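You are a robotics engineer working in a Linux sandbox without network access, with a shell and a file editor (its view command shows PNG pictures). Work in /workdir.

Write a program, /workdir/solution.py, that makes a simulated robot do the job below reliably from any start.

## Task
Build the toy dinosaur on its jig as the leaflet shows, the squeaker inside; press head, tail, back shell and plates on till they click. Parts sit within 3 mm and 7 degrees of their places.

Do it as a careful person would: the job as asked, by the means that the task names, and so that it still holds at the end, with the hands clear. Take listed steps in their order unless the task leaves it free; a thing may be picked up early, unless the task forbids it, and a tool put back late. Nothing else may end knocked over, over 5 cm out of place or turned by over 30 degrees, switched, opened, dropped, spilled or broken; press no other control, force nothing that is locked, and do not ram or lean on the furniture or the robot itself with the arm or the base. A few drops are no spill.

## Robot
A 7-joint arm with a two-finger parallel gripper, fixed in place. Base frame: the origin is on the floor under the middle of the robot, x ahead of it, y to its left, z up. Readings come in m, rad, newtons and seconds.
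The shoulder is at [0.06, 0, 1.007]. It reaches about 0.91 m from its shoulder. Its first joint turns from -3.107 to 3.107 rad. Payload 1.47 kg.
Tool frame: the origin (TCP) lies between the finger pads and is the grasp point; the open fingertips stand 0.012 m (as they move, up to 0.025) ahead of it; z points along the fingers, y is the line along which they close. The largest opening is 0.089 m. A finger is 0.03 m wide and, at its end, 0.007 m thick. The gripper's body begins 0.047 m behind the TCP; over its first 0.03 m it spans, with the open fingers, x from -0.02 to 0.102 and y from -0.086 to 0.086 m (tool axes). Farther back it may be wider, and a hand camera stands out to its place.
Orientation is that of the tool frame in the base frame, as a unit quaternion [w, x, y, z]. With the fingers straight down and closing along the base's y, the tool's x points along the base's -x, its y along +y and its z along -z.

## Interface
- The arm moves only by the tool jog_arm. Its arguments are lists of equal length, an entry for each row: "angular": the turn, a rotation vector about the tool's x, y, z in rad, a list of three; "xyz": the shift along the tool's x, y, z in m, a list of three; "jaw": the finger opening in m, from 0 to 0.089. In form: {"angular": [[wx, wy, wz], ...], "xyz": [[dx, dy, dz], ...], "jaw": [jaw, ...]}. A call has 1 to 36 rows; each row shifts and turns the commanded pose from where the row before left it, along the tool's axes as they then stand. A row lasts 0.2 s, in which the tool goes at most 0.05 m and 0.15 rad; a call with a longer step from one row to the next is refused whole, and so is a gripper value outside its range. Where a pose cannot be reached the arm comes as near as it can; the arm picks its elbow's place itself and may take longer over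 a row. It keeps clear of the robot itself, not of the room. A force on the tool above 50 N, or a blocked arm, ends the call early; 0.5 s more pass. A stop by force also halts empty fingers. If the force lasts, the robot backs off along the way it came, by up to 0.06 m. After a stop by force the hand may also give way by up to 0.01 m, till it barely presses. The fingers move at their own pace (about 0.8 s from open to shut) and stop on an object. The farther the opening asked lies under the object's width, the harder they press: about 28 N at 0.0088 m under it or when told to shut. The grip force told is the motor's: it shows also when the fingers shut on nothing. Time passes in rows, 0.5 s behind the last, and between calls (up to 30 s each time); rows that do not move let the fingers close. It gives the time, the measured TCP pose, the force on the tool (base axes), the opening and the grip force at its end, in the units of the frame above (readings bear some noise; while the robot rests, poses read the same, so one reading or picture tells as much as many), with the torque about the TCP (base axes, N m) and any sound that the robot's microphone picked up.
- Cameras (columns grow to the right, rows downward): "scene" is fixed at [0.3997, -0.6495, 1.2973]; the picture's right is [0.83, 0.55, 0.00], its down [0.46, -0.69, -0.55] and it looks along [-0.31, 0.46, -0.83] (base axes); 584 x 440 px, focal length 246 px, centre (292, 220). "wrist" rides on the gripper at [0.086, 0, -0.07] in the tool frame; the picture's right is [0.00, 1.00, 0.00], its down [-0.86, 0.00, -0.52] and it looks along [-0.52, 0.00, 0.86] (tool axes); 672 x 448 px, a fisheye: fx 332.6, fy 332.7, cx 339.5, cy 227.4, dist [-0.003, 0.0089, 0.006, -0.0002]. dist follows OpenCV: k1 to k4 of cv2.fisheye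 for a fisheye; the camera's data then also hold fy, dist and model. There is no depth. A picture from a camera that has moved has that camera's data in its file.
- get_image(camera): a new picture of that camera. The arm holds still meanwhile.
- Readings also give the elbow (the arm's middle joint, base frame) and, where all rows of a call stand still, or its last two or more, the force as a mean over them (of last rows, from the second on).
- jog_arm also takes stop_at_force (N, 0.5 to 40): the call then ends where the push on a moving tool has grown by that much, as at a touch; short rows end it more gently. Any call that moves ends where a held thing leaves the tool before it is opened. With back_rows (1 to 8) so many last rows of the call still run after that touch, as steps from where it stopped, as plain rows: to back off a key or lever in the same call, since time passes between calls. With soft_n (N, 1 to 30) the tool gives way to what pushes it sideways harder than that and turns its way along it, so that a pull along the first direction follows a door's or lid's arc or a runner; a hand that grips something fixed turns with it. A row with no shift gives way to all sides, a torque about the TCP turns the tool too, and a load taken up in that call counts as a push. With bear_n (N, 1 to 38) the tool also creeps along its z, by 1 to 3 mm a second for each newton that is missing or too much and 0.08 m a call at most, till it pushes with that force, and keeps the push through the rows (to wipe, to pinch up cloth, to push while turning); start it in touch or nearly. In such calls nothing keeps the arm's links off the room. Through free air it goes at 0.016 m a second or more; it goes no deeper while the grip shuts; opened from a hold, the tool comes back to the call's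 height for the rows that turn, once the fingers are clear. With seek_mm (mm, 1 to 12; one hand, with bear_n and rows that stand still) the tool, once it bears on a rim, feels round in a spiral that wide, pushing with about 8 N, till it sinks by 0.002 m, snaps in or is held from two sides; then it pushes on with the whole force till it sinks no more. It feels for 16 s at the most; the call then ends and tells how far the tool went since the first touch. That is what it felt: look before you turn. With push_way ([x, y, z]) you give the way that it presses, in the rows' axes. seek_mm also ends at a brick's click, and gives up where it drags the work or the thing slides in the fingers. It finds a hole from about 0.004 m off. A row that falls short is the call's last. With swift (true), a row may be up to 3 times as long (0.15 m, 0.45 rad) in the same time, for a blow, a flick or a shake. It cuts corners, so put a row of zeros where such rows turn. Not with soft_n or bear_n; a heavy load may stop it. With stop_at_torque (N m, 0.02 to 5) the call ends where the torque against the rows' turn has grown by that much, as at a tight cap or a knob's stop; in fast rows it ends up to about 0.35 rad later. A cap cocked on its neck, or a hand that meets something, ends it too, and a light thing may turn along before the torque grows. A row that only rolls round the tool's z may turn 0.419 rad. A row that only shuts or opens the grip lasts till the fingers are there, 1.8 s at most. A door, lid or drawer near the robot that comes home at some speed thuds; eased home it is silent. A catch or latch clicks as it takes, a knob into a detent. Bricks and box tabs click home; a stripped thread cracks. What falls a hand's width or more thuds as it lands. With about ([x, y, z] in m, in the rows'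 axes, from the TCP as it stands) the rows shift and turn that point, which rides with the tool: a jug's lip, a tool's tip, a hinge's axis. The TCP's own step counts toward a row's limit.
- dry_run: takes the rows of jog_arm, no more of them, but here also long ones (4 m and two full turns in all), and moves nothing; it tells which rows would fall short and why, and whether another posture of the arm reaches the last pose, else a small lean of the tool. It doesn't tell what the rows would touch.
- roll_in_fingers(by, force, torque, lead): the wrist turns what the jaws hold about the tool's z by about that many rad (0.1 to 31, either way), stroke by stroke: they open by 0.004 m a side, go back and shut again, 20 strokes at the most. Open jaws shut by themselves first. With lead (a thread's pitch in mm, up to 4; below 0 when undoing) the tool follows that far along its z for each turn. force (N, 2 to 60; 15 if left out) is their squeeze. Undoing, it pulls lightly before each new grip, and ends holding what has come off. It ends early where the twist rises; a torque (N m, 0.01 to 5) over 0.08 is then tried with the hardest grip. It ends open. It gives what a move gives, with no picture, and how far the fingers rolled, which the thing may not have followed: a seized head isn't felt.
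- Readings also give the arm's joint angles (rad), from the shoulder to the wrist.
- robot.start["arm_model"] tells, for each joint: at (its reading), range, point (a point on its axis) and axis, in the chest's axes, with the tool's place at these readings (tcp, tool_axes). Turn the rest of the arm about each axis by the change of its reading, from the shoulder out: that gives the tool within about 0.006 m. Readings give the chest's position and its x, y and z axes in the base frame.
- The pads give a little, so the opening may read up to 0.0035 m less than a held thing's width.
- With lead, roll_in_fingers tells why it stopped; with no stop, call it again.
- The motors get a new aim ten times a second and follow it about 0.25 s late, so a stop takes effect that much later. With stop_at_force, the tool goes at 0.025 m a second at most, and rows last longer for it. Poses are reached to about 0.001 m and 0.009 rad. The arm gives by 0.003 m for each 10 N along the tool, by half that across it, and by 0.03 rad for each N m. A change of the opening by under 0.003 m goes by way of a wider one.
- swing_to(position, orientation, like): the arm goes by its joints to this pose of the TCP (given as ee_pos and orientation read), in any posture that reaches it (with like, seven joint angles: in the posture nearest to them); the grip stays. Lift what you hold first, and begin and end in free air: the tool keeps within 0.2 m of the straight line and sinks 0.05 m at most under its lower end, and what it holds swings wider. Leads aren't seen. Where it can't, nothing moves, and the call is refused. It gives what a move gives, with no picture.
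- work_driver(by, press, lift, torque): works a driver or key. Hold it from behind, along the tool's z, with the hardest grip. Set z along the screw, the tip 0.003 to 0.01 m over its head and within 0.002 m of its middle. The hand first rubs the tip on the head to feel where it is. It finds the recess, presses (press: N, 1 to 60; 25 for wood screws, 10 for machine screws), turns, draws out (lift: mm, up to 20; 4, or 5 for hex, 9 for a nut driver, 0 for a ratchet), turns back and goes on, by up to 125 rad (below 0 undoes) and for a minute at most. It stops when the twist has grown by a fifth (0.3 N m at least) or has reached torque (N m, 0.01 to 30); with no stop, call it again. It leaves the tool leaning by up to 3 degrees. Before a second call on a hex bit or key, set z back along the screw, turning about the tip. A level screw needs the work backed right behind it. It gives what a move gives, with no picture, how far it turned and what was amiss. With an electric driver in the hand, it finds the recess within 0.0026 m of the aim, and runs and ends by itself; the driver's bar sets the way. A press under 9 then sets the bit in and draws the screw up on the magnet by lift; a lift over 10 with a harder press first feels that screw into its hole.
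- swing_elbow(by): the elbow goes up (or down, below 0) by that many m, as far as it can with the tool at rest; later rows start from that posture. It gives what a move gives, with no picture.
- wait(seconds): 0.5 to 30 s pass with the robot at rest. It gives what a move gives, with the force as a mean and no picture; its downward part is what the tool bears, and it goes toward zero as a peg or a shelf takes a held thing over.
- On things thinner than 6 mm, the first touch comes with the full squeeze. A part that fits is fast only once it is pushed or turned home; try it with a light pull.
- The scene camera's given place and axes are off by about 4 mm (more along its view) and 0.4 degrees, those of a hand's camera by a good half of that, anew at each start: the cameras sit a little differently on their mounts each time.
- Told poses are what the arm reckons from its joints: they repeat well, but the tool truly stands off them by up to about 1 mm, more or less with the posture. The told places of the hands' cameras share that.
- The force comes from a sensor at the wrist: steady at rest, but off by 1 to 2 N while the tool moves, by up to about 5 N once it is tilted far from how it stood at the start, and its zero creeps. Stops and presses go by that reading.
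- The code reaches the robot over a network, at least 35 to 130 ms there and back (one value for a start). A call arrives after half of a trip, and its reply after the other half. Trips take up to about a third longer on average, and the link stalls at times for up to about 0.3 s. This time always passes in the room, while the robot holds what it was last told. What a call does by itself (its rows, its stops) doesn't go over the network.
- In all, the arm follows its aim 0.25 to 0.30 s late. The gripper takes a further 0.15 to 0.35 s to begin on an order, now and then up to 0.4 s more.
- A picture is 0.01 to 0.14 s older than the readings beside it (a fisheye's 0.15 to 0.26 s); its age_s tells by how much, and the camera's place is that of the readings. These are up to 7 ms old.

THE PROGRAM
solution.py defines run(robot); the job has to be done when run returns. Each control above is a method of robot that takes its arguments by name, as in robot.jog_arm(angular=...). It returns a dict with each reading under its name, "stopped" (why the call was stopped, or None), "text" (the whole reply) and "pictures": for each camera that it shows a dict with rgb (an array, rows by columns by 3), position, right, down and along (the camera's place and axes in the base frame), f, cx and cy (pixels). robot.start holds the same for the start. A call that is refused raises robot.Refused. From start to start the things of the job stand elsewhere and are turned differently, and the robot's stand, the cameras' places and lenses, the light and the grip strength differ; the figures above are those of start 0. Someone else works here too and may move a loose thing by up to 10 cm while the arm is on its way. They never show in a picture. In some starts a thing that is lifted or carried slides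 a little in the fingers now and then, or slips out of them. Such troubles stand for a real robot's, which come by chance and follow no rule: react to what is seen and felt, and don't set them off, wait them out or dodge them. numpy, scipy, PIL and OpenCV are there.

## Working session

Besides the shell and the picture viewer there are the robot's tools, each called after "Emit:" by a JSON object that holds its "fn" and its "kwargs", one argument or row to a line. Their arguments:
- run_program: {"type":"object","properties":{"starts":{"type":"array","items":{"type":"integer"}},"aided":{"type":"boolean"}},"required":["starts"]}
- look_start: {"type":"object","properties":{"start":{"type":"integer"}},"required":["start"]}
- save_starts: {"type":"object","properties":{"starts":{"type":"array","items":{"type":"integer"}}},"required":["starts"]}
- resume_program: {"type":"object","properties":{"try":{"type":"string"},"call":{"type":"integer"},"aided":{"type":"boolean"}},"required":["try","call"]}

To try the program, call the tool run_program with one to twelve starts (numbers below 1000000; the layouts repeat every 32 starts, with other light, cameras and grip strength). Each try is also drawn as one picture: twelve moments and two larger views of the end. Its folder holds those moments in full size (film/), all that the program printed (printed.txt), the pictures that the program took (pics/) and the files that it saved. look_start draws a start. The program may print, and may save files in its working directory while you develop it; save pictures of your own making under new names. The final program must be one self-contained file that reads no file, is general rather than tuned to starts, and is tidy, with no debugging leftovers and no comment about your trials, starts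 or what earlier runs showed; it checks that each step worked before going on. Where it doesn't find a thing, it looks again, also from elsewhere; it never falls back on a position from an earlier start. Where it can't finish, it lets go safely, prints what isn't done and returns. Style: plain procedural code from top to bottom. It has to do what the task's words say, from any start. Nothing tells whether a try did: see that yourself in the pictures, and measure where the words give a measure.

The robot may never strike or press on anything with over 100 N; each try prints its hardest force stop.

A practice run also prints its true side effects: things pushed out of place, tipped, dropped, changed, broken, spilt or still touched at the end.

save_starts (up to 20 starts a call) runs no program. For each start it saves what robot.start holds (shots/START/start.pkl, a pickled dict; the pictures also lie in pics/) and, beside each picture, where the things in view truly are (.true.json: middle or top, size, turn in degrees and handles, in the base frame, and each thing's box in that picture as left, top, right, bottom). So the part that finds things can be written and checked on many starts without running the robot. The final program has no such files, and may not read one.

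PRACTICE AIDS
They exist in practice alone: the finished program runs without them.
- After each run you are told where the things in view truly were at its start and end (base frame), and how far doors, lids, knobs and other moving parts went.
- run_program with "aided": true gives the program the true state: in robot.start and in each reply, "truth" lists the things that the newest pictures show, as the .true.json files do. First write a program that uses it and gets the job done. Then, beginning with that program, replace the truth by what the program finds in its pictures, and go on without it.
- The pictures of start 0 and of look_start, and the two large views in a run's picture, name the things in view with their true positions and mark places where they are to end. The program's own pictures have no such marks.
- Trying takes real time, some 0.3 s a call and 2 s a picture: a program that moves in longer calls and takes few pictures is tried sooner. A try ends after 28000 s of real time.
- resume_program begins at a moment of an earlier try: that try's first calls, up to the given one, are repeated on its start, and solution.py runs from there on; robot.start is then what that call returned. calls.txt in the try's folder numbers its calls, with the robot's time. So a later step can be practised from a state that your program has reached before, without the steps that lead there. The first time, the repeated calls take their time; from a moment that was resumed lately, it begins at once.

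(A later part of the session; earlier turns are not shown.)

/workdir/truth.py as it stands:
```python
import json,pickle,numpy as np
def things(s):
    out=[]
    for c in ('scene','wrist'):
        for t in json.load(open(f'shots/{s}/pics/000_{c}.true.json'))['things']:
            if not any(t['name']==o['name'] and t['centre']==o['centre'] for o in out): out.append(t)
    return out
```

```bash
cd /workdir; python3 -c "
from truth import *
for s in range(32):
    st=pickle.load(open(f'shots/{s}/start.pkl','rb'))
    T=things(s)
    print('==',s,len(T),st['ee_pos'],np.round(st['pictures']['scene']['position'],2),st['pictures']['scene']['f'], st['chest position'][2], [ (t['centre'][:2],t['yaw'],t['foot_top_z'][0]) for t in T if 'jig' in t['name']])
    for t in T:
        r=np.hypot(t['centre'][0]-0.06,t['centre'][1])
        if t['tilt']>0 or r>0.78 or 'leaflet' in t['name'] or (r<0.25): print('     ',t['name'],t['centre'],t['yaw'],'tilt',t['tilt'],t['foot_top_z'],'r=%.2f'%r)
names=set()
for s in range(32):
    for t in things(s): names.add((t['name'],tuple(t['size'])))
print(names)
"
```

```text
== 0 16 [0.1242, -0.4888, 1.0459] [ 0.4  -0.65  1.3 ] 246.3 1.0071 [([0.41, -0.195], -90.0, 0.74)]
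      dinosaur leg [0.583, -0.644, 0.754] -153.0 tilt 0 [0.74, 0.768] r=0.83
      dinosaur tail [0.254, 0.135, 0.755] 116.0 tilt 0 [0.74, 0.77] r=0.24
== 1 13 [0.4051, 0.348, 1.063] [0.05 0.65 1.3 ] 262.3 1.0071 [([0.534, 0.187], -45.0, 0.74)]
      cream belly shell [0.263, 0.52, 0.763] -177.0 tilt 6 [0.738, 0.788] r=0.56
      dinosaur leg [0.785, 0.064, 0.757] -125.0 tilt 18 [0.739, 0.774] r=0.73
      medium red back plate [0.761, -0.133, 0.745] 45.0 tilt 90 [0.74, 0.75] r=0.71
== 2 16 [0.372, 0.1214, 1.0478] [0.4 0.5 1.3] 217.5 1.007 [([0.46, -0.045], -90.0, 0.74)]
      dinosaur leg [0.557, -0.282, 0.757] 141.0 tilt 18 [0.738, 0.775] r=0.57
== 3 16 [0.4627, -0.0087, 1.0082] [0.4 0.5 1.3] 195.7 1.007 [([0.363, 0.291], 133.0, 0.74)]
      small red back plate [0.582, -0.043, 0.747] -110.0 tilt 76 [0.736, 0.758] r=0.52
== 4 16 [0.4544, -0.0899, 0.9861] [ 0.05 -0.5   1.46] 293.2 1.0071 [([0.389, -0.254], -178.0, 0.74)]
      dinosaur leg [0.556, -0.499, 0.757] -52.0 tilt 20 [0.738, 0.776] r=0.70
      small red back plate [0.638, -0.626, 0.754] 153.0 tilt 0 [0.74, 0.769] r=0.85
== 5 16 [0.4534, -0.0942, 1.0749] [0.4  0.5  1.46] 279.2 1.0068 [([0.428, 0.293], -45.0, 0.74)]
      cream belly shell [0.174, 0.387, 0.763] -106.0 tilt 5 [0.737, 0.788] r=0.40
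      black squeaker [0.67, 0.192, 0.755] 36.0 tilt 14 [0.739, 0.77] r=0.64
      small red back plate [0.88, 0.093, 0.754] -80.0 tilt 0 [0.74, 0.769] r=0.83
== 6 16 [0.4271, 0.12, 1.0574] [0.05 0.5  1.3 ] 269.9 1.0072 [([0.502, -0.045], -172.0, 0.74)]
      cream belly shell [0.351, 0.291, 0.762] -110.0 tilt 5 [0.738, 0.785] r=0.41
== 7 16 [0.4046, -0.3385, 1.0297] [ 0.05 -0.5   1.46] 301.4 1.007 [([0.46, -0.195], -90.0, 0.74)]
      cream belly shell [0.347, -0.027, 0.762] -173.0 tilt 4 [0.738, 0.785] r=0.29
      teal back shell [0.497, 0.021, 0.766] -177.0 tilt 2 [0.743, 0.789] r=0.44
      medium red back plate [0.673, -0.587, 0.758] -174.0 tilt 0 [0.74, 0.776] r=0.85
== 8 14 [0.3163, 0.3983, 1.0273] [0.4  0.65 1.46] 234.6 1.0072 [([0.527, 0.307], -87.0, 0.74)]
      dinosaur leg [0.635, -0.015, 0.751] -46.0 tilt 92 [0.737, 0.766] r=0.58
      dinosaur leg [0.879, 0.005, 0.754] -51.0 tilt 0 [0.74, 0.768] r=0.82
      dinosaur leg [0.551, 0.067, 0.751] 135.0 tilt 93 [0.734, 0.769] r=0.50
      small red back plate [0.852, 0.168, 0.754] -67.0 tilt 0 [0.74, 0.769] r=0.81
== 9 16 [0.4355, 0.3085, 0.9986] [ 0.22 -0.5   1.46] 259.8 1.0069 [([0.481, 0.307], 89.0, 0.74)]
      dinosaur leg [0.808, 0.239, 0.754] 77.0 tilt 0 [0.74, 0.768] r=0.79
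      black squeaker [0.841, 0.141, 0.752] -66.0 tilt 0 [0.74, 0.765] r=0.79
      dinosaur leaflet [0.709, 0.538, 0.873] -49.0 tilt 0 [0.74, 1.005] r=0.84
== 10 16 [0.4342, 0.1122, 1.0233] [0.22 0.5  1.3 ] 195.7 1.0069 [([0.39, 0.246], -144.0, 0.74)]
      dinosaur leg [0.766, 0.353, 0.754] 63.0 tilt 0 [0.74, 0.768] r=0.79
      dinosaur leg [0.54, 0.039, 0.757] 141.0 tilt 18 [0.739, 0.774] r=0.48
      teal back shell [0.166, 0.601, 0.766] 4.0 tilt 2 [0.743, 0.789] r=0.61
      medium red back plate [0.87, 0.205, 0.758] 78.0 tilt 0 [0.74, 0.776] r=0.84
== 11 16 [0.2426, 0.2647, 1.0294] [0.05 0.65 1.3 ] 204.3 1.007 [([0.409, 0.225], 47.0, 0.74)]
      cream belly shell [0.134, 0.64, 0.762] 158.0 tilt 5 [0.738, 0.787] r=0.64
== 12 16 [0.4152, -0.1846, 1.0316] [0.05 0.65 1.46] 258.4 1.007 [([0.46, -0.145], -90.0, 0.74)]
== 13 16 [0.463, 0.0737, 1.054] [0.22 0.65 1.46] 266.6 1.007 [([0.485, 0.182], 41.0, 0.74)]
      cream belly shell [0.393, 0.291, 0.762] 80.0 tilt 5 [0.738, 0.786] r=0.44
      dinosaur leg [0.577, 0.079, 0.757] -26.0 tilt 20 [0.738, 0.776] r=0.52
== 14 16 [0.4519, -0.101, 0.9819] [0.4  0.65 1.3 ] 209.7 1.0071 [([0.46, -0.095], -90.0, 0.74)]
      teal back shell [0.457, 0.288, 0.766] -111.0 tilt 2 [0.743, 0.789] r=0.49
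== 15 15 [0.4482, -0.1158, 1.0035] [0.05 0.65 1.3 ] 217.3 1.0069 [([0.415, 0.23], 96.0, 0.74)]
      cream belly shell [0.113, 0.514, 0.762] -113.0 tilt 4 [0.738, 0.786] r=0.52
      small red back plate [0.704, 0.226, 0.747] -170.0 tilt 76 [0.736, 0.758] r=0.68
== 16 16 [0.436, -0.1542, 1.0657] [ 0.22 -0.5   1.3 ] 237.4 1.0069 [([0.455, -0.08], 3.0, 0.74)]
      dinosaur leg [0.583, -0.591, 0.754] -166.0 tilt 0 [0.74, 0.768] r=0.79
== 17 16 [0.4325, 0.0454, 1.0017] [ 0.4  -0.5   1.46] 272.7 1.0069 [([0.494, -0.148], -93.0, 0.74)]
      cream belly shell [0.353, 0.222, 0.763] -5.0 tilt 6 [0.737, 0.788] r=0.37
      small red back plate [0.358, -0.354, 0.747] 141.0 tilt 76 [0.736, 0.758] r=0.46
== 18 16 [0.4585, -0.0632, 1.0164] [0.05 0.65 1.3 ] 223.6 1.0071 [([0.448, 0.079], 3.0, 0.74)]
      cream belly shell [0.297, 0.378, 0.762] -118.0 tilt 4 [0.738, 0.785] r=0.45
      dinosaur leg [0.289, 0.022, 0.754] -151.0 tilt 0 [0.74, 0.768] r=0.23
      small red back plate [0.48, -0.09, 0.745] 33.0 tilt 90 [0.74, 0.75] r=0.43
      medium red back plate [0.513, -0.292, 0.745] 119.0 tilt 90 [0.74, 0.75] r=0.54
== 19 16 [0.4251, -0.183, 1.0687] [0.05 0.5  1.46] 263.7 1.0069 [([0.46, -0.095], -90.0, 0.74)]
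== 20 15 [0.3182, -0.3513, 1.0146] [0.22 0.5  1.3 ] 265.7 1.0072 [([0.524, -0.099], 78.0, 0.74)]
== 21 16 [0.4803, 0.0086, 1.0359] [0.22 0.65 1.3 ] 230.3 1.0068 [([0.461, 0.177], -118.0, 0.74)]
      cream belly shell [0.144, 0.416, 0.762] 41.0 tilt 5 [0.738, 0.786] r=0.42
      medium red back plate [0.922, 0.112, 0.758] -101.0 tilt 0 [0.74, 0.776] r=0.87
== 22 16 [0.5235, 0.0164, 1.0408] [0.22 0.65 1.46] 288.0 1.007 [([0.369, -0.009], -159.0, 0.74)]
      dinosaur leaflet [0.765, -0.073, 0.873] -93.0 tilt 0 [0.74, 1.005] r=0.71
== 23 16 [0.4549, -0.0424, 1.0261] [0.05 0.5  1.3 ] 269.3 1.007 [([0.421, -0.077], -71.0, 0.74)]
      cream belly shell [0.335, 0.379, 0.761] 7.0 tilt 4 [0.738, 0.785] r=0.47
      small red back plate [0.704, -0.56, 0.754] 14.0 tilt 0 [0.74, 0.769] r=0.85
      dinosaur leaflet [0.765, -0.083, 0.873] -82.0 tilt 0 [0.74, 1.005] r=0.71
== 24 16 [0.1791, 0.3405, 0.9802] [0.4  0.5  1.46] 232.4 1.0069 [([0.446, 0.275], 42.0, 0.74)]
      dinosaur leg [0.695, -0.034, 0.757] -87.0 tilt 21 [0.738, 0.776] r=0.64
      small red back plate [0.839, 0.201, 0.754] 16.0 tilt 0 [0.74, 0.769] r=0.80
      medium red back plate [0.891, 0.061, 0.758] 154.0 tilt 0 [0.74, 0.776] r=0.83
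== 25 16 [0.4582, -0.064, 0.9987] [0.4 0.5 1.3] 195.7 1.0072 [([0.499, 0.293], -45.0, 0.74)]
      dinosaur leg [0.626, -0.006, 0.751] -37.0 tilt 94 [0.738, 0.764] r=0.57
      dinosaur tail [0.445, 0.715, 0.755] 121.0 tilt 0 [0.74, 0.77] r=0.81
      medium red back plate [0.886, -0.054, 0.758] -142.0 tilt 0 [0.74, 0.776] r=0.83
      small red back plate [0.851, 0.051, 0.754] -11.0 tilt 0 [0.74, 0.769] r=0.79
== 26 15 [0.3185, -0.3949, 1.0224] [0.05 0.5  1.46] 223.2 1.007 [([0.429, -0.043], 174.0, 0.74)]
      cream belly shell [0.319, 0.323, 0.761] -171.0 tilt 3 [0.739, 0.783] r=0.41
      small red back plate [0.565, -0.428, 0.745] -26.0 tilt 90 [0.74, 0.75] r=0.66
== 27 15 [0.2312, -0.3773, 1.0078] [ 0.4  -0.5   1.46] 274.1 1.007 [([0.421, -0.057], -81.0, 0.74)]
== 28 16 [0.4593, 0.0587, 0.9932] [0.4  0.65 1.3 ] 245.5 1.0071 [([0.421, 0.16], -171.0, 0.74)]
      small red back plate [0.857, 0.164, 0.754] 178.0 tilt 0 [0.74, 0.769] r=0.81
      medium red back plate [0.725, 0.173, 0.745] -100.0 tilt 90 [0.74, 0.75] r=0.69
      small red back plate [0.899, 0.119, 0.754] 91.0 tilt 0 [0.74, 0.769] r=0.85
== 29 16 [0.2492, -0.3461, 1.0353] [ 0.4  -0.65  1.3 ] 252.0 1.007 [([0.525, -0.266], -171.0, 0.74)]
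      dinosaur leg [0.576, -0.682, 0.754] 131.0 tilt 0 [0.74, 0.768] r=0.86
      dinosaur tail [0.308, 0.008, 0.755] -4.0 tilt 0 [0.74, 0.77] r=0.25
      teal back shell [0.505, 0.23, 0.766] -175.0 tilt 2 [0.743, 0.789] r=0.50
      medium red back plate [0.571, -0.336, 0.745] -96.0 tilt 90 [0.74, 0.75] r=0.61
      small red back plate [0.66, -0.595, 0.754] 109.0 tilt 0 [0.74, 0.769] r=0.85
== 30 16 [0.4156, 0.0182, 1.0471] [0.05 0.5  1.46] 259.8 1.0071 [([0.375, -0.074], 86.0, 0.74)]
== 31 15 [0.4581, 0.0676, 0.9866] [0.05 0.65 1.3 ] 195.7 1.0072 [([0.474, 0.3], -55.0, 0.74)]
      dinosaur head [0.258, 0.758, 0.755] -74.0 tilt 0 [0.74, 0.77] r=0.78
      medium red back plate [0.905, 0.079, 0.758] 57.0 tilt 0 [0.74, 0.776] r=0.85
{('dinosaur head', (0.092, 0.028, 0.03)), ('black squeaker', (0.026, 0.026, 0.025)), ('large red back plate', (0.022, 0.01, 0.043)), ('dinosaur leg', (0.024, 0.024, 0.028)), ('tray of dinosaur shells', (0.31, 0.19, 0.014)), ('white parts board', (0.2, 0.17, 0.018)), ('medium red back plate', (0.019, 0.01, 0.036)), ('small red back plate', (0.016, 0.01, 0.029)), ('teal back shell', (0.128, 0.059, 0.042)), ('dinosaur tail', (0.097, 0.019, 0.03)), ('cream belly shell', (0.126, 0.059, 0.038)), ('dinosaur leaflet', (0.42, 0.193, 0.265)), ('figure jig', (0.19, 0.11, 0.02))}
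```

```bash
cd /workdir; python3 -c "
import cv2,numpy as np
for k in range(4):
    ims=[cv2.imread(f'shots/{s}/pics/000_scene.png') for s in range(k*9,min(32,k*9+9))]
    while len(ims)<9: ims.append(np.zeros_like(ims[0]))
    cv2.imwrite(f'pics/m{k}.png',np.vstack([np.hstack(ims[i*3:i*3+3]) for i in range(3)]))
"
```

```text
(no output)
```

View /workdir/pics/m0.png

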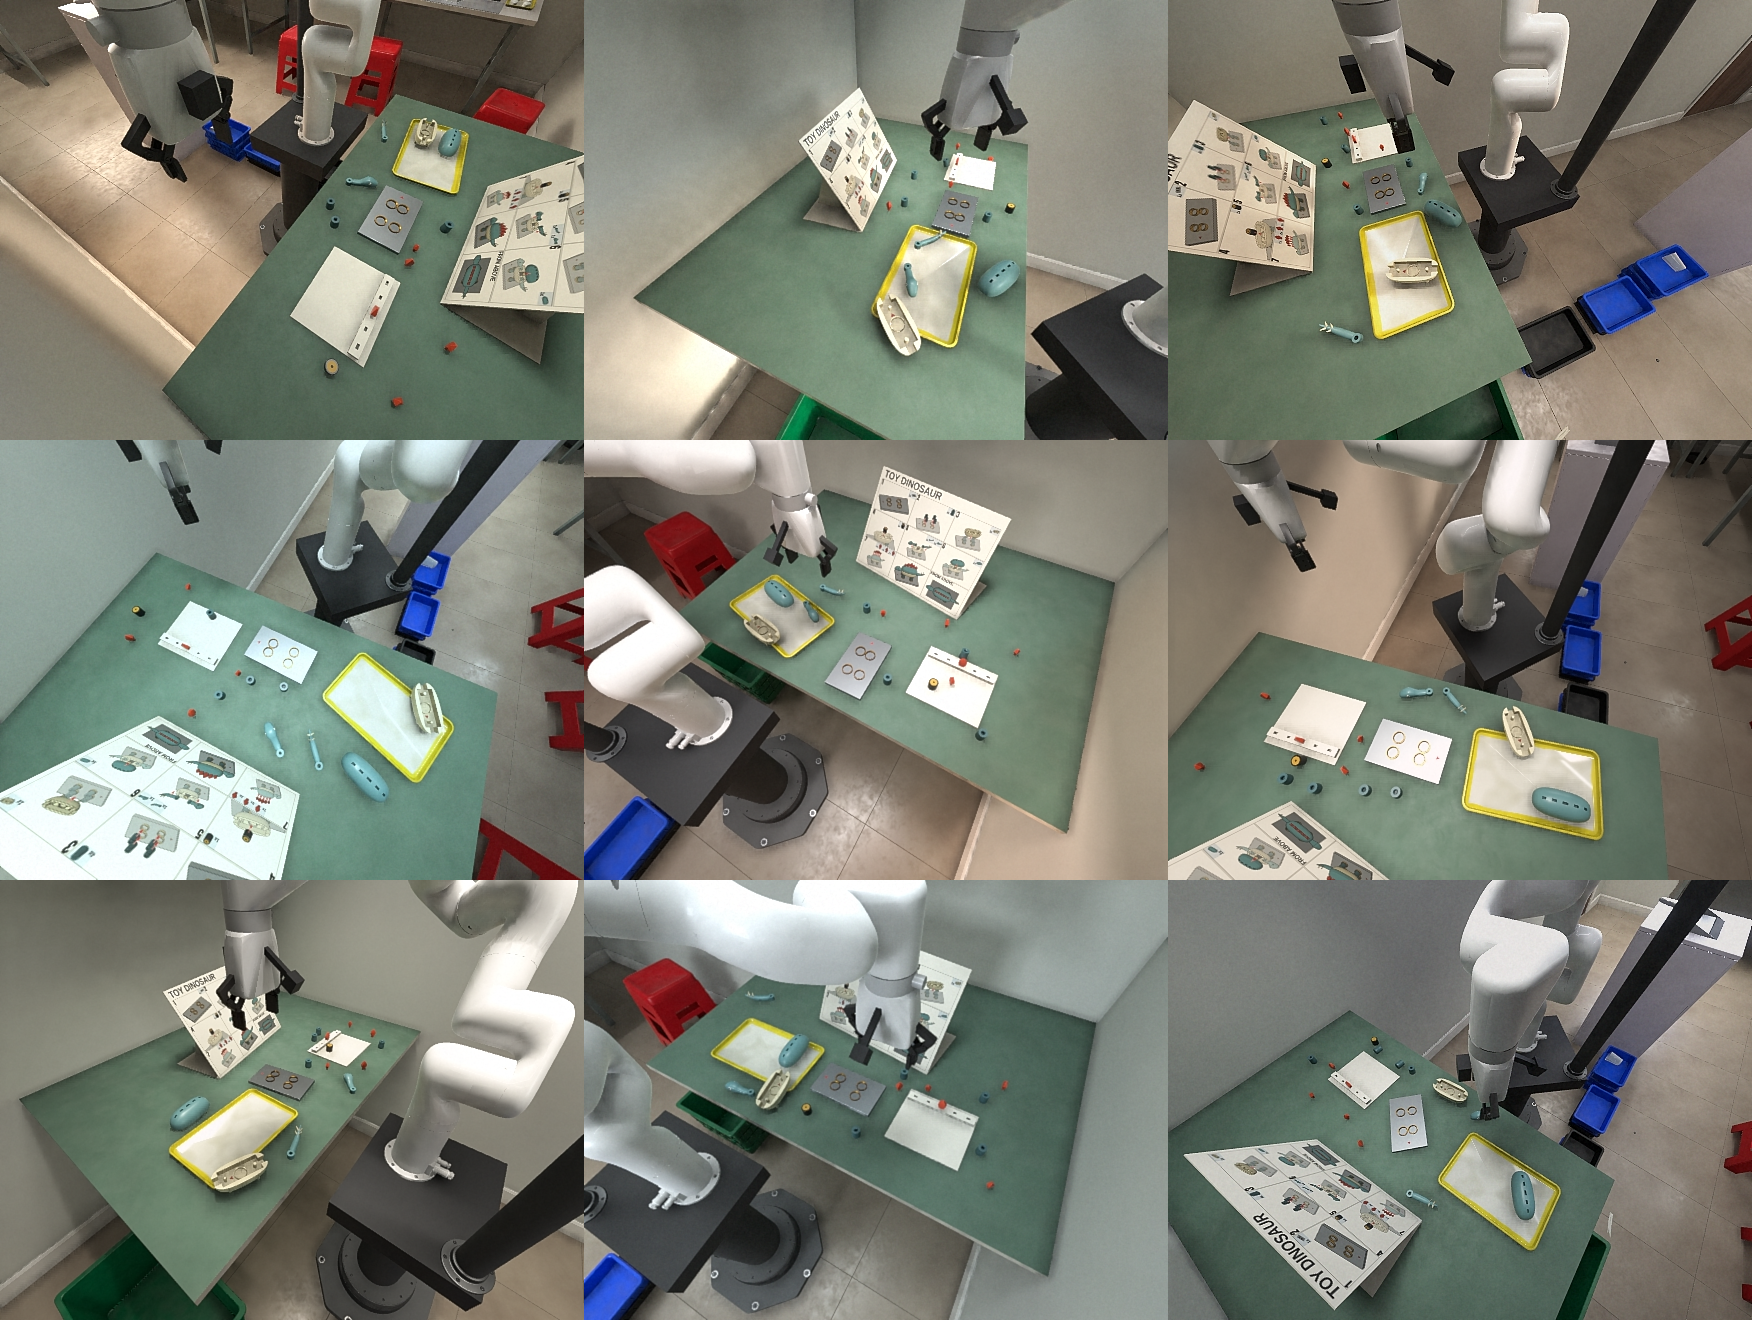

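```bash
cd /workdir; mkdir -p dev; cat > dev/lib0.py <<'E'
import numpy as np, cv2, json, pickle
from scipy.spatial.transform import Rotation as Rot
CAM_T=np.array([0.086,0,-0.07])
S={}
def quat2R(q): return Rot.from_quat([q[1],q[2],q[3],q[0]]).as_matrix()
def R2quat(R):
    q=Rot.from_matrix(R).as_quat(); return [float(q[3]),float(q[0]),float(q[1]),float(q[2])]
def Rz(a): return Rot.from_rotvec([0,0,a]).as_matrix()
def Ry(a): return Rot.from_rotvec([0,a,0]).as_matrix()
def Rx(a): return Rot.from_rotvec([a,0,0]).as_matrix()
DOWN=np.diag([-1.,1,-1])
def down(yaw,pitch=0): return Rz(yaw)@Ry(-pitch)@DOWN
def note(r):
    S['r']=r; S['p']=np.array(r['ee_pos']); S['R']=quat2R(r['orientation']); return r
def init(robot):
    S['robot']=robot; note(robot.start); S['jaw']=0.089; S['n']=0
def move(p,R=None,jaw=None,step=0.04,astep=0.12,hold=0,**kw):
    robot=S['robot']
    if jaw is not None: S['jaw']=jaw
    p=np.array(p,float); R=S['R'] if R is None else R
    p0,R0=S['p'],S['R']
    rv=Rot.from_matrix(R0.T@R).as_rotvec()
    n=int(max(1,np.ceil(np.linalg.norm(p-p0)/step),np.ceil(np.linalg.norm(rv)/astep)))
    ang=[];xyz=[]
    for i in range(n):
        Ri=R0@Rot.from_rotvec(rv*i/n).as_matrix()
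        ang.append((rv/n).tolist()); xyz.append((Ri.T@(p-p0)/n).tolist())
    ang+=[[0,0,0]]*hold; xyz+=[[0,0,0]]*hold
    for k in range(0,len(ang),36):
        r=note(robot.jog_arm(angular=ang[k:k+36],xyz=xyz[k:k+36],jaw=[S['jaw']]*len(ang[k:k+36]),**kw))
        if r['stopped']: print('stopped',r['stopped']); break
    print('move err mm',np.round((S['p']-p)*1000,1),'ang',np.round(Rot.from_matrix(S['R'].T@R).as_rotvec(),3),'t',r['time_s'],'F',r['force'],'gap',r['finger_gap'],r['finger_force'])
    return r
def snap(name,cam='wrist'):
    r=S['robot'].get_image(camera=cam)
    pickle.dump(r,open(name+'.pkl','wb'))
    cv2.imwrite(name+'.png',r['pictures'][cam]['rgb'][:,:,::-1])
    return r
def look(target,dist,yaw,pitch,jaw=None):
    "camera axis through target; pitch = tool pitch"
    R=down(yaw,pitch); a=R@np.array([-0.5166,0,0.8562])
    return move(np.array(target)-a*dist-R@CAM_T,R,jaw=jaw,hold=2)
E
cat > dev/e1.py <<'E'
def run(robot):
    init(robot)
    print(robot.start.keys())
    r=look([0.765,-0.073,0.89],0.33,0,0.45)
    print(r['text']); print(r.keys(), r['pictures'].keys())
    r=snap('leaf0'); print(r['text']); print(r.keys())
    k=0
    for dz,dx in ((0.09,0.05),(0,0),(-0.08,-0.05)):
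        for dy in (0.13,0,-0.13):
            look([0.765+dx+0.05*dy,-0.073+dy,0.873+dz-0.02],0.21,0,0.3 if dz>=0 else 0.15)
            snap('leaf_%d'%k);k+=1
E
cat dev/lib0.py dev/e1.py > solution.py
```

```text
(no output)
```

Emit:
{"fn": "run_program", "kwargs": {
  "starts": [22],
  "aided": true
}}

```text
start 22: the program ran to its end; ended at 20 s after 20 calls; force stops 0; side effects: none; picture: runs/004_start22/film.png
truly, at the start (base frame, m): figure jig middle [0.369, -0.009, 0.75], turned -159.0 degrees; cream belly shell middle [0.418, 0.433, 0.763], turned 134.0 degrees; dinosaur leg middle [0.331, -0.199, 0.754], turned -74.0 degrees; dinosaur leg middle [0.688, -0.348, 0.754], turned 167.0 degrees; dinosaur leg middle [0.573, -0.344, 0.754], turned 59.0 degrees; dinosaur leg middle [0.318, -0.144, 0.754], turned 47.0 degrees; black squeaker middle [0.562, -0.067, 0.752], turned 120.0 degrees; dinosaur head middle [0.589, 0.009, 0.755], turned -4.0 degrees; dinosaur tail middle [0.307, 0.171, 0.755], turned -118.0 degrees; teal back shell middle [0.538, 0.355, 0.765], turned -87.0 degrees; small red back plate middle [0.612, -0.199, 0.754], turned -141.0 degrees; medium red back plate middle [0.476, -0.213, 0.764], turned -160.0 degrees; large red back plate middle [0.518, -0.305, 0.769], turned -90.0 degrees; medium red back plate middle [0.436, -0.398, 0.764], turned -69.0 degrees; small red back plate middle [0.456, -0.359, 0.76], turned -36.0 degrees; dinosaur leaflet middle [0.765, -0.073, 0.873], turned -93.0 degrees
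truly, at the end (base frame, m): figure jig middle [0.369, -0.009, 0.75], turned -159.0 degrees; cream belly shell middle [0.418, 0.433, 0.763], turned 134.0 degrees; dinosaur leg middle [0.331, -0.199, 0.754], turned -74.0 degrees; dinosaur leg middle [0.688, -0.348, 0.754], turned 167.0 degrees; dinosaur leg middle [0.573, -0.344, 0.754], turned 59.0 degrees; dinosaur leg middle [0.318, -0.144, 0.754], turned 47.0 degrees; black squeaker middle [0.562, -0.067, 0.752], turned 120.0 degrees; dinosaur head middle [0.589, 0.009, 0.755], turned -4.0 degrees; dinosaur tail middle [0.307, 0.171, 0.755], turned -118.0 degrees; teal back shell middle [0.538, 0.355, 0.765], turned -87.0 degrees; small red back plate middle [0.612, -0.199, 0.754], turned -141.0 degrees; medium red back plate middle [0.476, -0.213, 0.764], turned -160.0 degrees; large red back plate middle [0.518, -0.305, 0.769], turned -90.0 degrees; dinosaur leaflet middle [0.765, -0.073, 0.873], turned -93.0 degrees; white parts board middle [0.46, -0.305, 0.749], turned -90.0 degrees
dict_keys(['stopped', 'text', 'time_s', 'ee_pos', 'orientation', 'force', 'wrist_torque', 'finger_gap', 'finger_force', 'joint angles', 'elbow', 'chest position', 'chest axes', 'truth', 'pictures', 'arm_model'])
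move err mm [-0.6  0.   0.1] ang [-0.    -0.    -0.002] t 1.8 F [0.1, -0.2, 0.3] gap 0.0888 0.1
time_s: 1.8
ee_pos: [0.5959, -0.073, 1.0447]
orientation: [0.223, 0.001, 0.975, 0.0]
force: [0.1, -0.2, 0.3]
mean force: [0.41, -0.2, 0.29]
wrist_torque: [0.0, 0.01, 0.02]
finger_gap: 0.0888
finger_force: 0.1
joint angles: [1.403, -0.658, -1.293, 2.04, -0.82, 0.941, -2.731]
elbow: [0.0819, -0.1739, 1.248]
joints allow a turn about the tool's z of: [6.283, -0.524]
chest position: [0.0, -0.0, 1.007]
chest axes: [[1.0, 0.0, 0.0], [0.0, 1.0, 0.0], [0.0, 0.0, 1.0]]
dict_keys(['stopped', 'text', 'time_s', 'ee_pos', 'orientation', 'force', 'mean force', 'wrist_torque', 'finger_gap', 'finger_force', 'joint angles', 'elbow', "joints allow a turn about the tool's z of", 'chest position', 'chest axes', 'truth', 'pictures']) dict_keys([])
taken
dict_keys(['stopped', 'text', 'taken', 'truth', 'pictures'])
move err mm [ 0.1 -0.   0.4] ang [0.001 0.003 0.004] t 4.1 F [-0.1, -0.2, -0.1] gap 0.0888 0.1
move err mm [-0.3  0.  -0.1] ang [-0.001  0.001 -0.004] t 5.9 F [0.2, 0.0, -0.1] gap 0.0888 0.0
move err mm [-0.8  5.  -0.2] ang [-0.004  0.001  0.003] t 7.6 F [0.0, -0.3, 0.0] gap 0.0888 0.1
move err mm [0.8 1.5 0.7] ang [ 0.004 -0.001 -0.001] t 10.1 F [0.0, -0.3, 0.1] gap 0.0888 0.0
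move err mm [-0.4 -0.3  0. ] ang [ 0.002 -0.001 -0.002] t 11.9 F [-0.2, 0.2, -0.2] gap 0.0888 0.0
move err mm [ 0.  -0.2  0.8] ang [ 0.002 -0.001 -0.002] t 13.8 F [0.1, 0.0, 0.0] gap 0.0888 0.0
move err mm [-0.6 -0.  -1.9] ang [-0.006  0.     0.002] t 16.3 F [0.2, 0.1, -0.1] gap 0.0888 0.0
move err mm [-0.2  0.1  0.3] ang [-0.006  0.     0.002] t 18.1 F [-0.5, 0.0, 0.1] gap 0.0888 0.0
move err mm [-0.2 -0.4 -0.4] ang [ 0.004 -0.002 -0.002] t 20.0 F [0.1, 0.2, 0.1] gap 0.0888 0.1
```

```bash
cd /workdir; ls runs/004_start22 runs/004_start22/*/ | head -80; cat runs/004_start22/calls.txt | head -5
```

```text
runs/004_start22:
calls.txt
film
film.png
leaf0.pkl
leaf0.png
leaf_0.pkl
leaf_0.png
leaf_1.pkl
leaf_1.png
leaf_2.pkl
leaf_2.png
leaf_3.pkl
leaf_3.png
leaf_4.pkl
leaf_4.png
leaf_5.pkl
leaf_5.png
leaf_6.pkl
leaf_6.png
leaf_7.pkl
leaf_7.png
leaf_8.pkl
leaf_8.png
pics
printed.txt
solution.py

runs/004_start22/film/:
00_0s.png
01_0s.png
02_6s.png
03_6s.png
04_6s.png
05_12s.png
06_12s.png
07_18s.png
08_18s.png
09_18s.png
10_20s.png
11_20s.png

runs/004_start22/pics/:
000_scene.json
000_scene.png
000_wrist.json
000_wrist.png
002_wrist.json
002_wrist.png
004_wrist.json
004_wrist.png
007_wrist.json
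007_wrist.png
009_wrist.json
009_wrist.png
011_wrist.json
011_wrist.png
014_wrist.json
014_wrist.png
016_wrist.json
016_wrist.png
018_wrist.json
018_wrist.png
021_wrist.json
021_wrist.png
023_wrist.json
023_wrist.png
1 1.8 s jog_arm
2 1.8 s get_image
3 4.1 s jog_arm
4 4.1 s get_image
5 5.9 s jog_arm
```

```bash
cd /workdir; python3 -c "
import cv2,numpy as np
im=cv2.imread('runs/004_start22/leaf0.png'); cv2.imwrite('pics/a.png',cv2.resize(im,None,fx=2,fy=2,interpolation=cv2.INTER_CUBIC))
ims=[cv2.imread(f'runs/004_start22/leaf_{k}.png')[40:400,110:570] for k in range(9)]
cv2.imwrite('pics/b.png',np.vstack([np.hstack(ims[i*3:i*3+3][::-1]) for i in range(3)]))
"
```

```text
(no output)
```

View /workdir/pics/a.png

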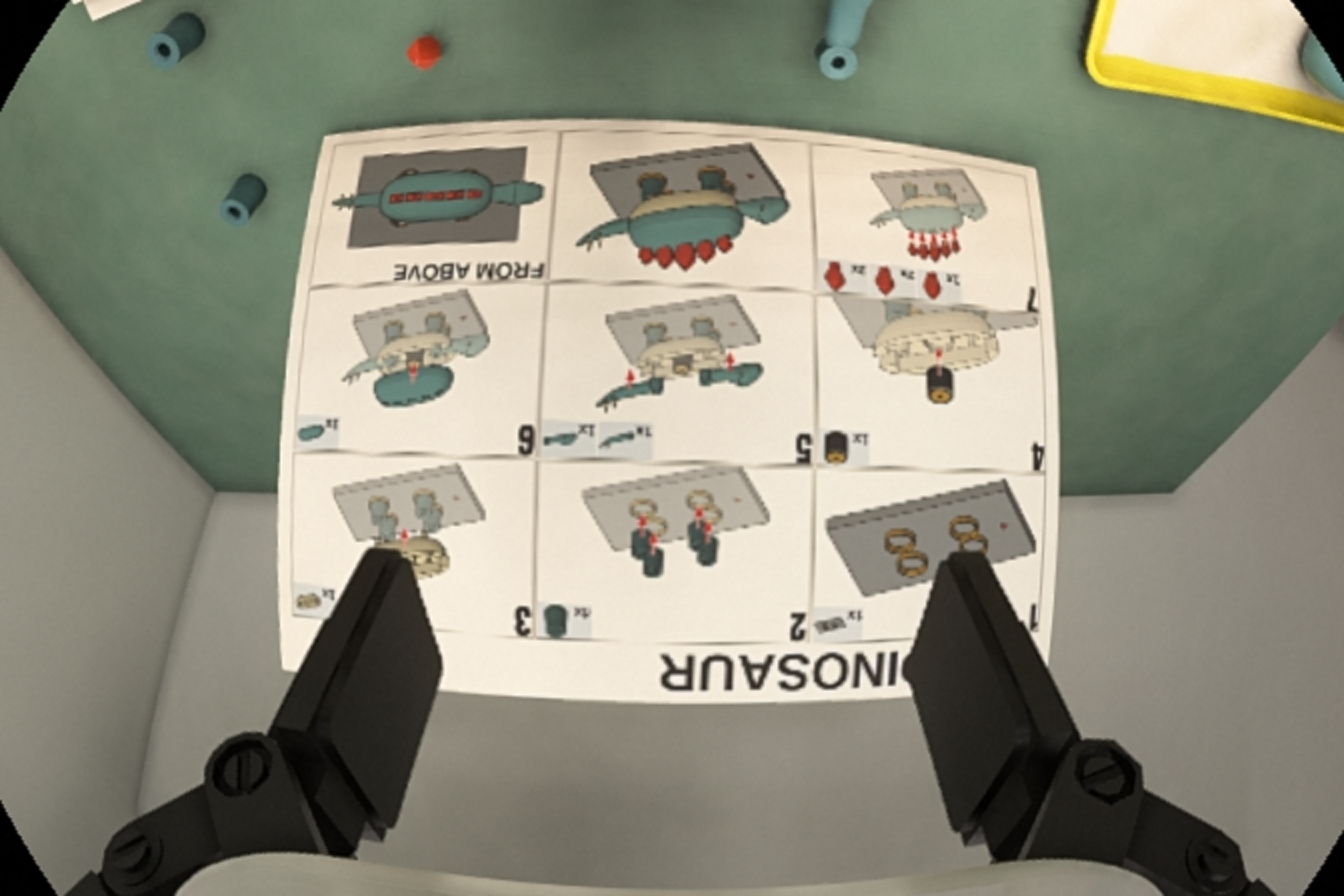

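```bash
cd /workdir; python3 -c "
import cv2,numpy as np
ims=[cv2.resize(cv2.imread(f'runs/004_start22/leaf_{k}.png')[70:320,180:500][::-1,::-1],None,fx=2,fy=2,interpolation=cv2.INTER_CUBIC) for k in range(9)]
cv2.imwrite('pics/b.png',np.vstack([np.hstack(ims[i*3:i*3+3]) for i in range(3)]))
"
```

```text
(no output)
```

View /workdir/pics/b.png

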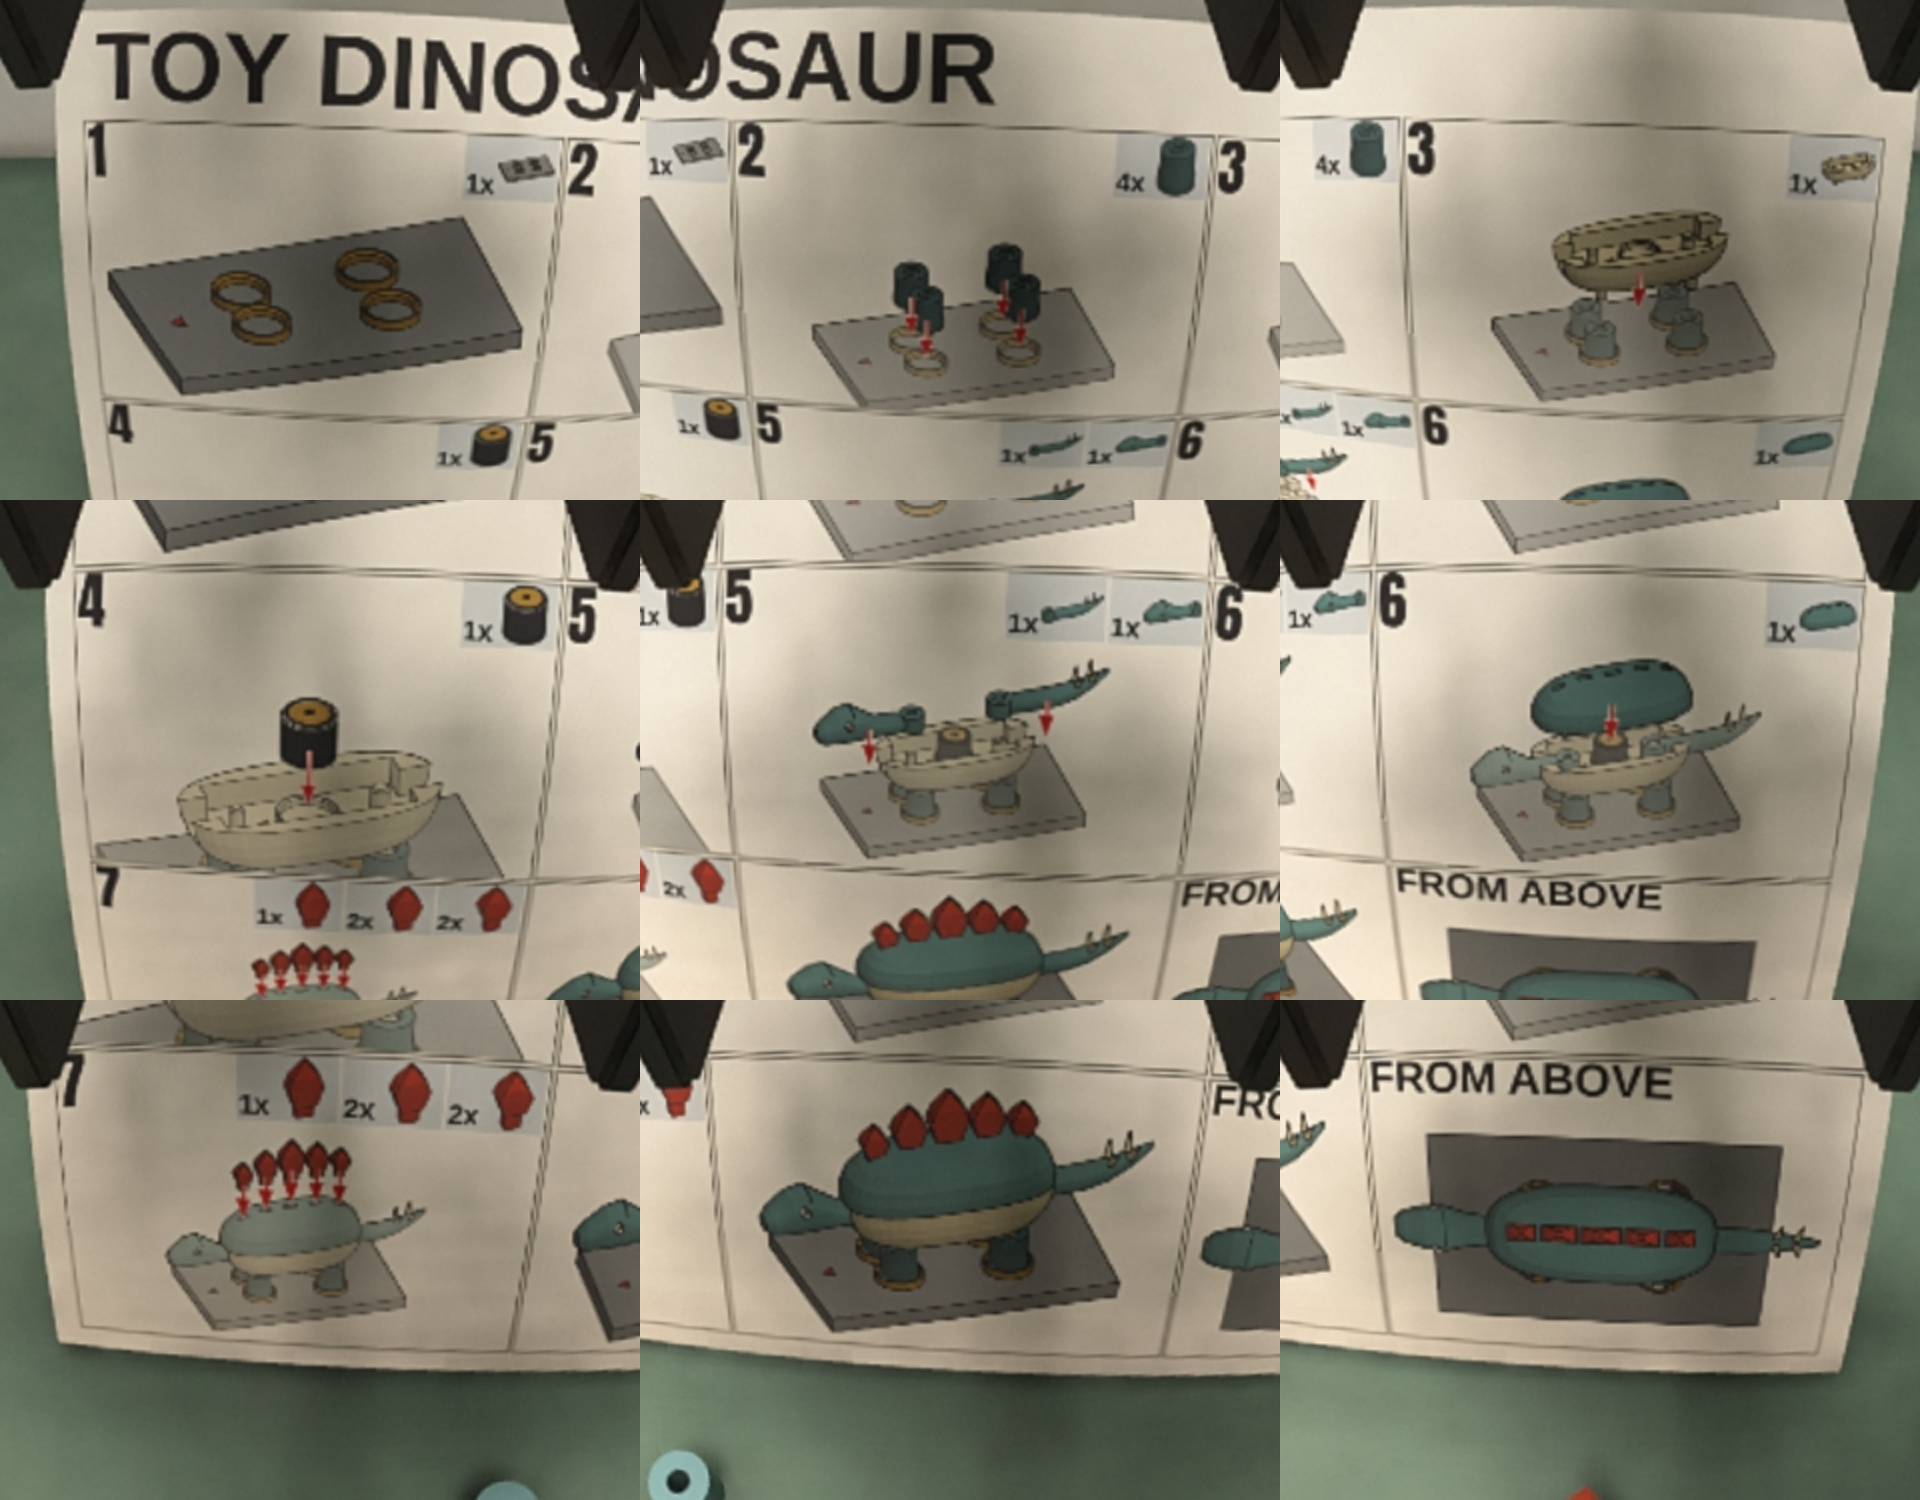

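```bash
cd /workdir; cat > dev/lib0.py <<'E'
import numpy as np, cv2, json, pickle
from scipy.spatial.transform import Rotation as Rot
CAM_T=np.array([0.086,0,-0.07])
S={}
def quat2R(q): return Rot.from_quat([q[1],q[2],q[3],q[0]]).as_matrix()
def R2quat(R):
    q=Rot.from_matrix(R).as_quat(); return [float(q[3]),float(q[0]),float(q[1]),float(q[2])]
def Rz(a): return Rot.from_rotvec([0,0,a]).as_matrix()
def Ry(a): return Rot.from_rotvec([0,a,0]).as_matrix()
def Rx(a): return Rot.from_rotvec([a,0,0]).as_matrix()
def wrap(a): return (a+np.pi)%(2*np.pi)-np.pi
DOWN=np.diag([1.,-1,-1])
def down(az,pitch=0):
    "az: azimuth of tool x (camera side); pitch>0: camera looks flatter"
    return Rz(az)@Ry(pitch)@DOWN
def note(r):
    S['r']=r; S['p']=np.array(r['ee_pos']); S['R']=quat2R(r['orientation']); return r
def init(robot):
    S['robot']=robot; note(robot.start); S['jaw']=0.089 if robot.start['finger_gap']>0.08 else 0.0; S['n']=0
def bearing(p): return np.arctan2(p[1],p[0]-0.06)
def split(R):
    z=R[:,2]; ax=np.cross([0,0,-1],z); s=np.linalg.norm(ax)
    tv=ax/s*np.arctan2(s,-z[2]) if s>1e-9 else np.zeros(3)
    R0=Rot.from_rotvec(-tv).as_matrix()@R
    return np.arctan2(R0[1,0],R0[0,0]),tv
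def follow(poses,hold=0,**kw):
    robot=S['robot']
    for k in range(0,len(poses),34):
        p0,R0=S['p'],S['R']; ang=[];xyz=[]
        for p,R in poses[k:k+34]:
            ang.append(Rot.from_matrix(R0.T@R).as_rotvec().tolist()); xyz.append((R0.T@(p-p0)).tolist()); p0,R0=p,R
        if k+34>=len(poses): ang+=[[0,0,0]]*hold; xyz+=[[0,0,0]]*hold
        r=note(robot.jog_arm(angular=ang,xyz=xyz,jaw=[S['jaw']]*len(ang),**kw))
        if r['stopped']: print('stopped',r['stopped']); break
    return r
def move(p,R=None,jaw=None,step=0.035,astep=0.11,hold=0,quiet=False,**kw):
    if jaw is not None: S['jaw']=jaw
    p=np.array(p,float); R=S['R'] if R is None else R
    p0,R0=S['p'],S['R']
    a0,t0=split(R0); a1,t1=split(R)
    j=S['r']['joint angles']
    rel0=wrap(a0-bearing(p0))
    if abs(rel0)>2 and np.sign(rel0)==np.sign(j[6]): rel0-=np.sign(rel0)*2*np.pi
    rel1=wrap(a1-bearing(p))
    da=wrap(bearing(p)-bearing(p0))+rel1-rel0
    if abs(wrap(a1-a0))<0.2 and abs(da)>5: da=wrap(da)
    n=int(max(1,np.ceil(np.linalg.norm(p-p0)/step),np.ceil((abs(da)+np.linalg.norm(t1-t0))/astep)))
    poses=[(p0+(p-p0)*u,Rot.from_rotvec(t0+(t1-t0)*u).as_matrix()@down(a0+da*u)) for u in np.arange(1,n+1)/n]
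    r=follow(poses,hold,**kw)
    if not quiet: print('move err mm',np.round((S['p']-p)*1000,1),'ang',np.round(Rot.from_matrix(S['R'].T@R).as_rotvec(),3),'t',r['time_s'],'F',r['force'],'gap',r['finger_gap'],r['finger_force'],np.round(r['joint angles'],1))
    return r
def snap(name,cam='wrist'):
    r=S['robot'].get_image(camera=cam); r['pose']=(S['p'],S['R']); r['gap']=S['r']['finger_gap']
    pickle.dump(r,open(name+'.pkl','wb'))
    return r
def look(target,dist,az,pitch,jaw=None,**kw):
    R=down(az,pitch); a=R@np.array([-0.5166,0,0.8562])
    return move(np.array(target)-a*dist-R@CAM_T,R,jaw=jaw,hold=2,**kw)
E
cat > dev/e2.py <<'E'
def run(robot):
    init(robot)
    T={'jig':([0.46,-0.045,0.755],-90,0.19),'belly':([0.437,0.279,0.77],161,0.15),'back':([0.31,0.127,0.765],-54,0.155),'head':([0.333,-0.017,0.755],65,0.145),
       'leg':([0.352,-0.128,0.755],-90,0.14),'small':([0.429,-0.236,0.76],-177,0.14),'medium':([0.542,-0.376,0.764],-54,0.14),'large':([0.518,-0.305,0.769],-90,0.14),'tail':([0.623,0.354,0.755],-37,0.145),'squeak':([0.63,-0.23,0.752],173,0.14)}
    for name,(c,yaw,d) in T.items():
        move([S['p'][0],S['p'][1],0.93],down(split(S['R'])[0]),quiet=True)
        k=0
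        views=[]
        for a in (0,90,180,270):
            az=np.radians(yaw+a); rel=wrap(az-bearing(c))
            views.append((rel,az))
        views.sort()
        first=True
        for rel,az in views:
            if abs(rel)>2.9: az-=np.sign(rel)*(abs(rel)-2.9)
            far=c[0]>0.6 and abs(rel)<1.2
            if first: move([c[0]-0.03,c[1],0.93],down(az),quiet=True); first=False
            for pitch in (-0.54,0,0.55):
                if far and pitch>0: continue
                if name in('tail','squeak') and abs(rel)<1.8 and pitch>0: continue
                look(c,d+(0.01 if pitch>0 else 0),az,pitch,quiet=True)
                snap('%s_%02d'%(name,k)); k+=1
            look(c,d+0.02,az,0,quiet=True)
        print(name,k,S['r']['time_s'],S['r']['joint angles'])
E
cat dev/lib0.py dev/e2.py > solution.py
```

```text
(no output)
```

Emit:
{"fn": "run_program", "kwargs": {
  "starts": [2],
  "aided": true
}}

```text
start 2: the program ran to its end; ended at 549 s after 301 calls; force stops 0; side effects: none; picture: runs/005_start2/film.png
truly, at the start (base frame, m): figure jig middle [0.46, -0.045, 0.75], turned -90.0 degrees; cream belly shell middle [0.437, 0.279, 0.763], turned 161.0 degrees; dinosaur leg middle [0.547, 0.022, 0.754], turned -151.0 degrees; dinosaur leg middle [0.352, -0.128, 0.754], turned -90.0 degrees; dinosaur leg middle [0.63, -0.508, 0.754], turned -161.0 degrees; dinosaur leg middle [0.557, -0.282, 0.757], turned 141.0 degrees; black squeaker middle [0.63, -0.23, 0.752], turned 173.0 degrees; dinosaur head middle [0.333, -0.017, 0.755], turned 65.0 degrees; dinosaur tail middle [0.623, 0.354, 0.755], turned -37.0 degrees; teal back shell middle [0.31, 0.127, 0.761], turned -54.0 degrees; small red back plate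 middle [0.429, -0.236, 0.76], turned -177.0 degrees; medium red back plate middle [0.572, -0.091, 0.758], turned 145.0 degrees; large red back plate middle [0.518, -0.305, 0.769], turned -90.0 degrees; medium red back plate middle [0.542, -0.376, 0.764], turned -54.0 degrees; small red back plate middle [0.561, -0.521, 0.754], turned -35.0 degrees; tray of dinosaur shells middle [0.46, 0.245, 0.747], turned -90.0 degrees
truly, at the end (base frame, m): figure jig middle [0.46, -0.045, 0.75], turned -90.0 degrees; cream belly shell middle [0.437, 0.279, 0.763], turned 161.0 degrees; dinosaur leg middle [0.547, 0.022, 0.754], turned -151.0 degrees; dinosaur leg middle [0.352, -0.128, 0.754], turned -90.0 degrees; dinosaur leg middle [0.63, -0.508, 0.754], turned -161.0 degrees; dinosaur leg middle [0.557, -0.282, 0.757], turned 141.0 degrees; black squeaker middle [0.63, -0.23, 0.752], turned 173.0 degrees; dinosaur head middle [0.333, -0.017, 0.755], turned 65.0 degrees; dinosaur tail middle [0.623, 0.354, 0.755], turned -37.0 degrees; teal back shell middle [0.31, 0.127, 0.761], turned -54.0 degrees; small red back plate middle [0.429, -0.236, 0.76], turned -177.0 degrees; medium red back plate middle [0.572, -0.091, 0.758], turned 145.0 degrees; medium red back plate middle [0.542, -0.376, 0.764], turned -54.0 degrees; small red back plate middle [0.561, -0.521, 0.754], turned -35.0 degrees; white parts board middle [0.46, -0.305, 0.749], turned -90.0 degrees; dinosaur leaflet middle [0.774, -0.036, 0.873], turned -92.0 degrees
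jig 12 55.9 [1.47, -0.702, -1.44, 2.381, -0.822, 1.054, -1.011]
belly 12 109.6 [0.668, 0.164, -0.028, 2.217, 0.0, 0.759, -2.169]
back 12 167.2 [1.773, -1.388, -1.234, 2.744, -1.187, 1.532, -0.803]
head 12 222.2 [1.215, -1.456, -1.295, 2.78, -1.272, 1.559, -1.836]
leg 12 281.3 [0.852, -0.812, -1.332, 2.679, -0.993, 1.005, -1.26]
small 12 338.2 [-0.38, 0.129, -0.195, 2.335, 0.042, 0.684, -2.229]
medium 12 392.5 [-1.145, 0.726, 0.63, 1.552, -0.48, 1.016, -2.581]
large 12 450.5 [-1.353, 0.621, 0.883, 1.843, -0.578, 0.96, -1.782]
tail 10 497.1 [0.127, 0.965, 0.73, 1.204, -0.632, 1.196, -1.637]
squeak 10 549.0 [-0.96, 0.812, 0.768, 1.536, -0.621, 1.051, -1.48]
```

```bash
cd /workdir; cat > dev/mont.py <<'E'
import sys,glob,pickle,cv2,numpy as np
def load(f): 
    r=pickle.load(open(f,'rb')); return list(r['pictures'].values())[0]
def mont(ims,cols,out):
    while len(ims)%cols: ims.append(np.zeros_like(ims[0]))
    cv2.imwrite(out,np.vstack([np.hstack(ims[i:i+cols]) for i in range(0,len(ims),cols)])[:,:,::-1])
if __name__=='__main__':
    pat,w,h,z,cols=sys.argv[1],int(sys.argv[2]),int(sys.argv[3]),float(sys.argv[4]),int(sys.argv[5])
    ims=[]
    for f in sorted(sum([glob.glob(p) for p in pat.split(',')],[])):
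        im=load(f)['rgb'][max(0,227-h//2):227+h//2,max(0,339-w//2):339+w//2][::-1,::-1]
        im=cv2.resize(im,None,fx=z,fy=z,interpolation=cv2.INTER_CUBIC); cv2.putText(im,f.split('/')[-1][:-4],(4,14),0,0.5,(255,255,0),1); ims.append(im)
    mont(ims,cols,'pics/a.png')
E
python3 dev/mont.py 'runs/005_start2/belly_0[0-5].pkl' 340 340 1.8 3
```

```text
(no output)
```

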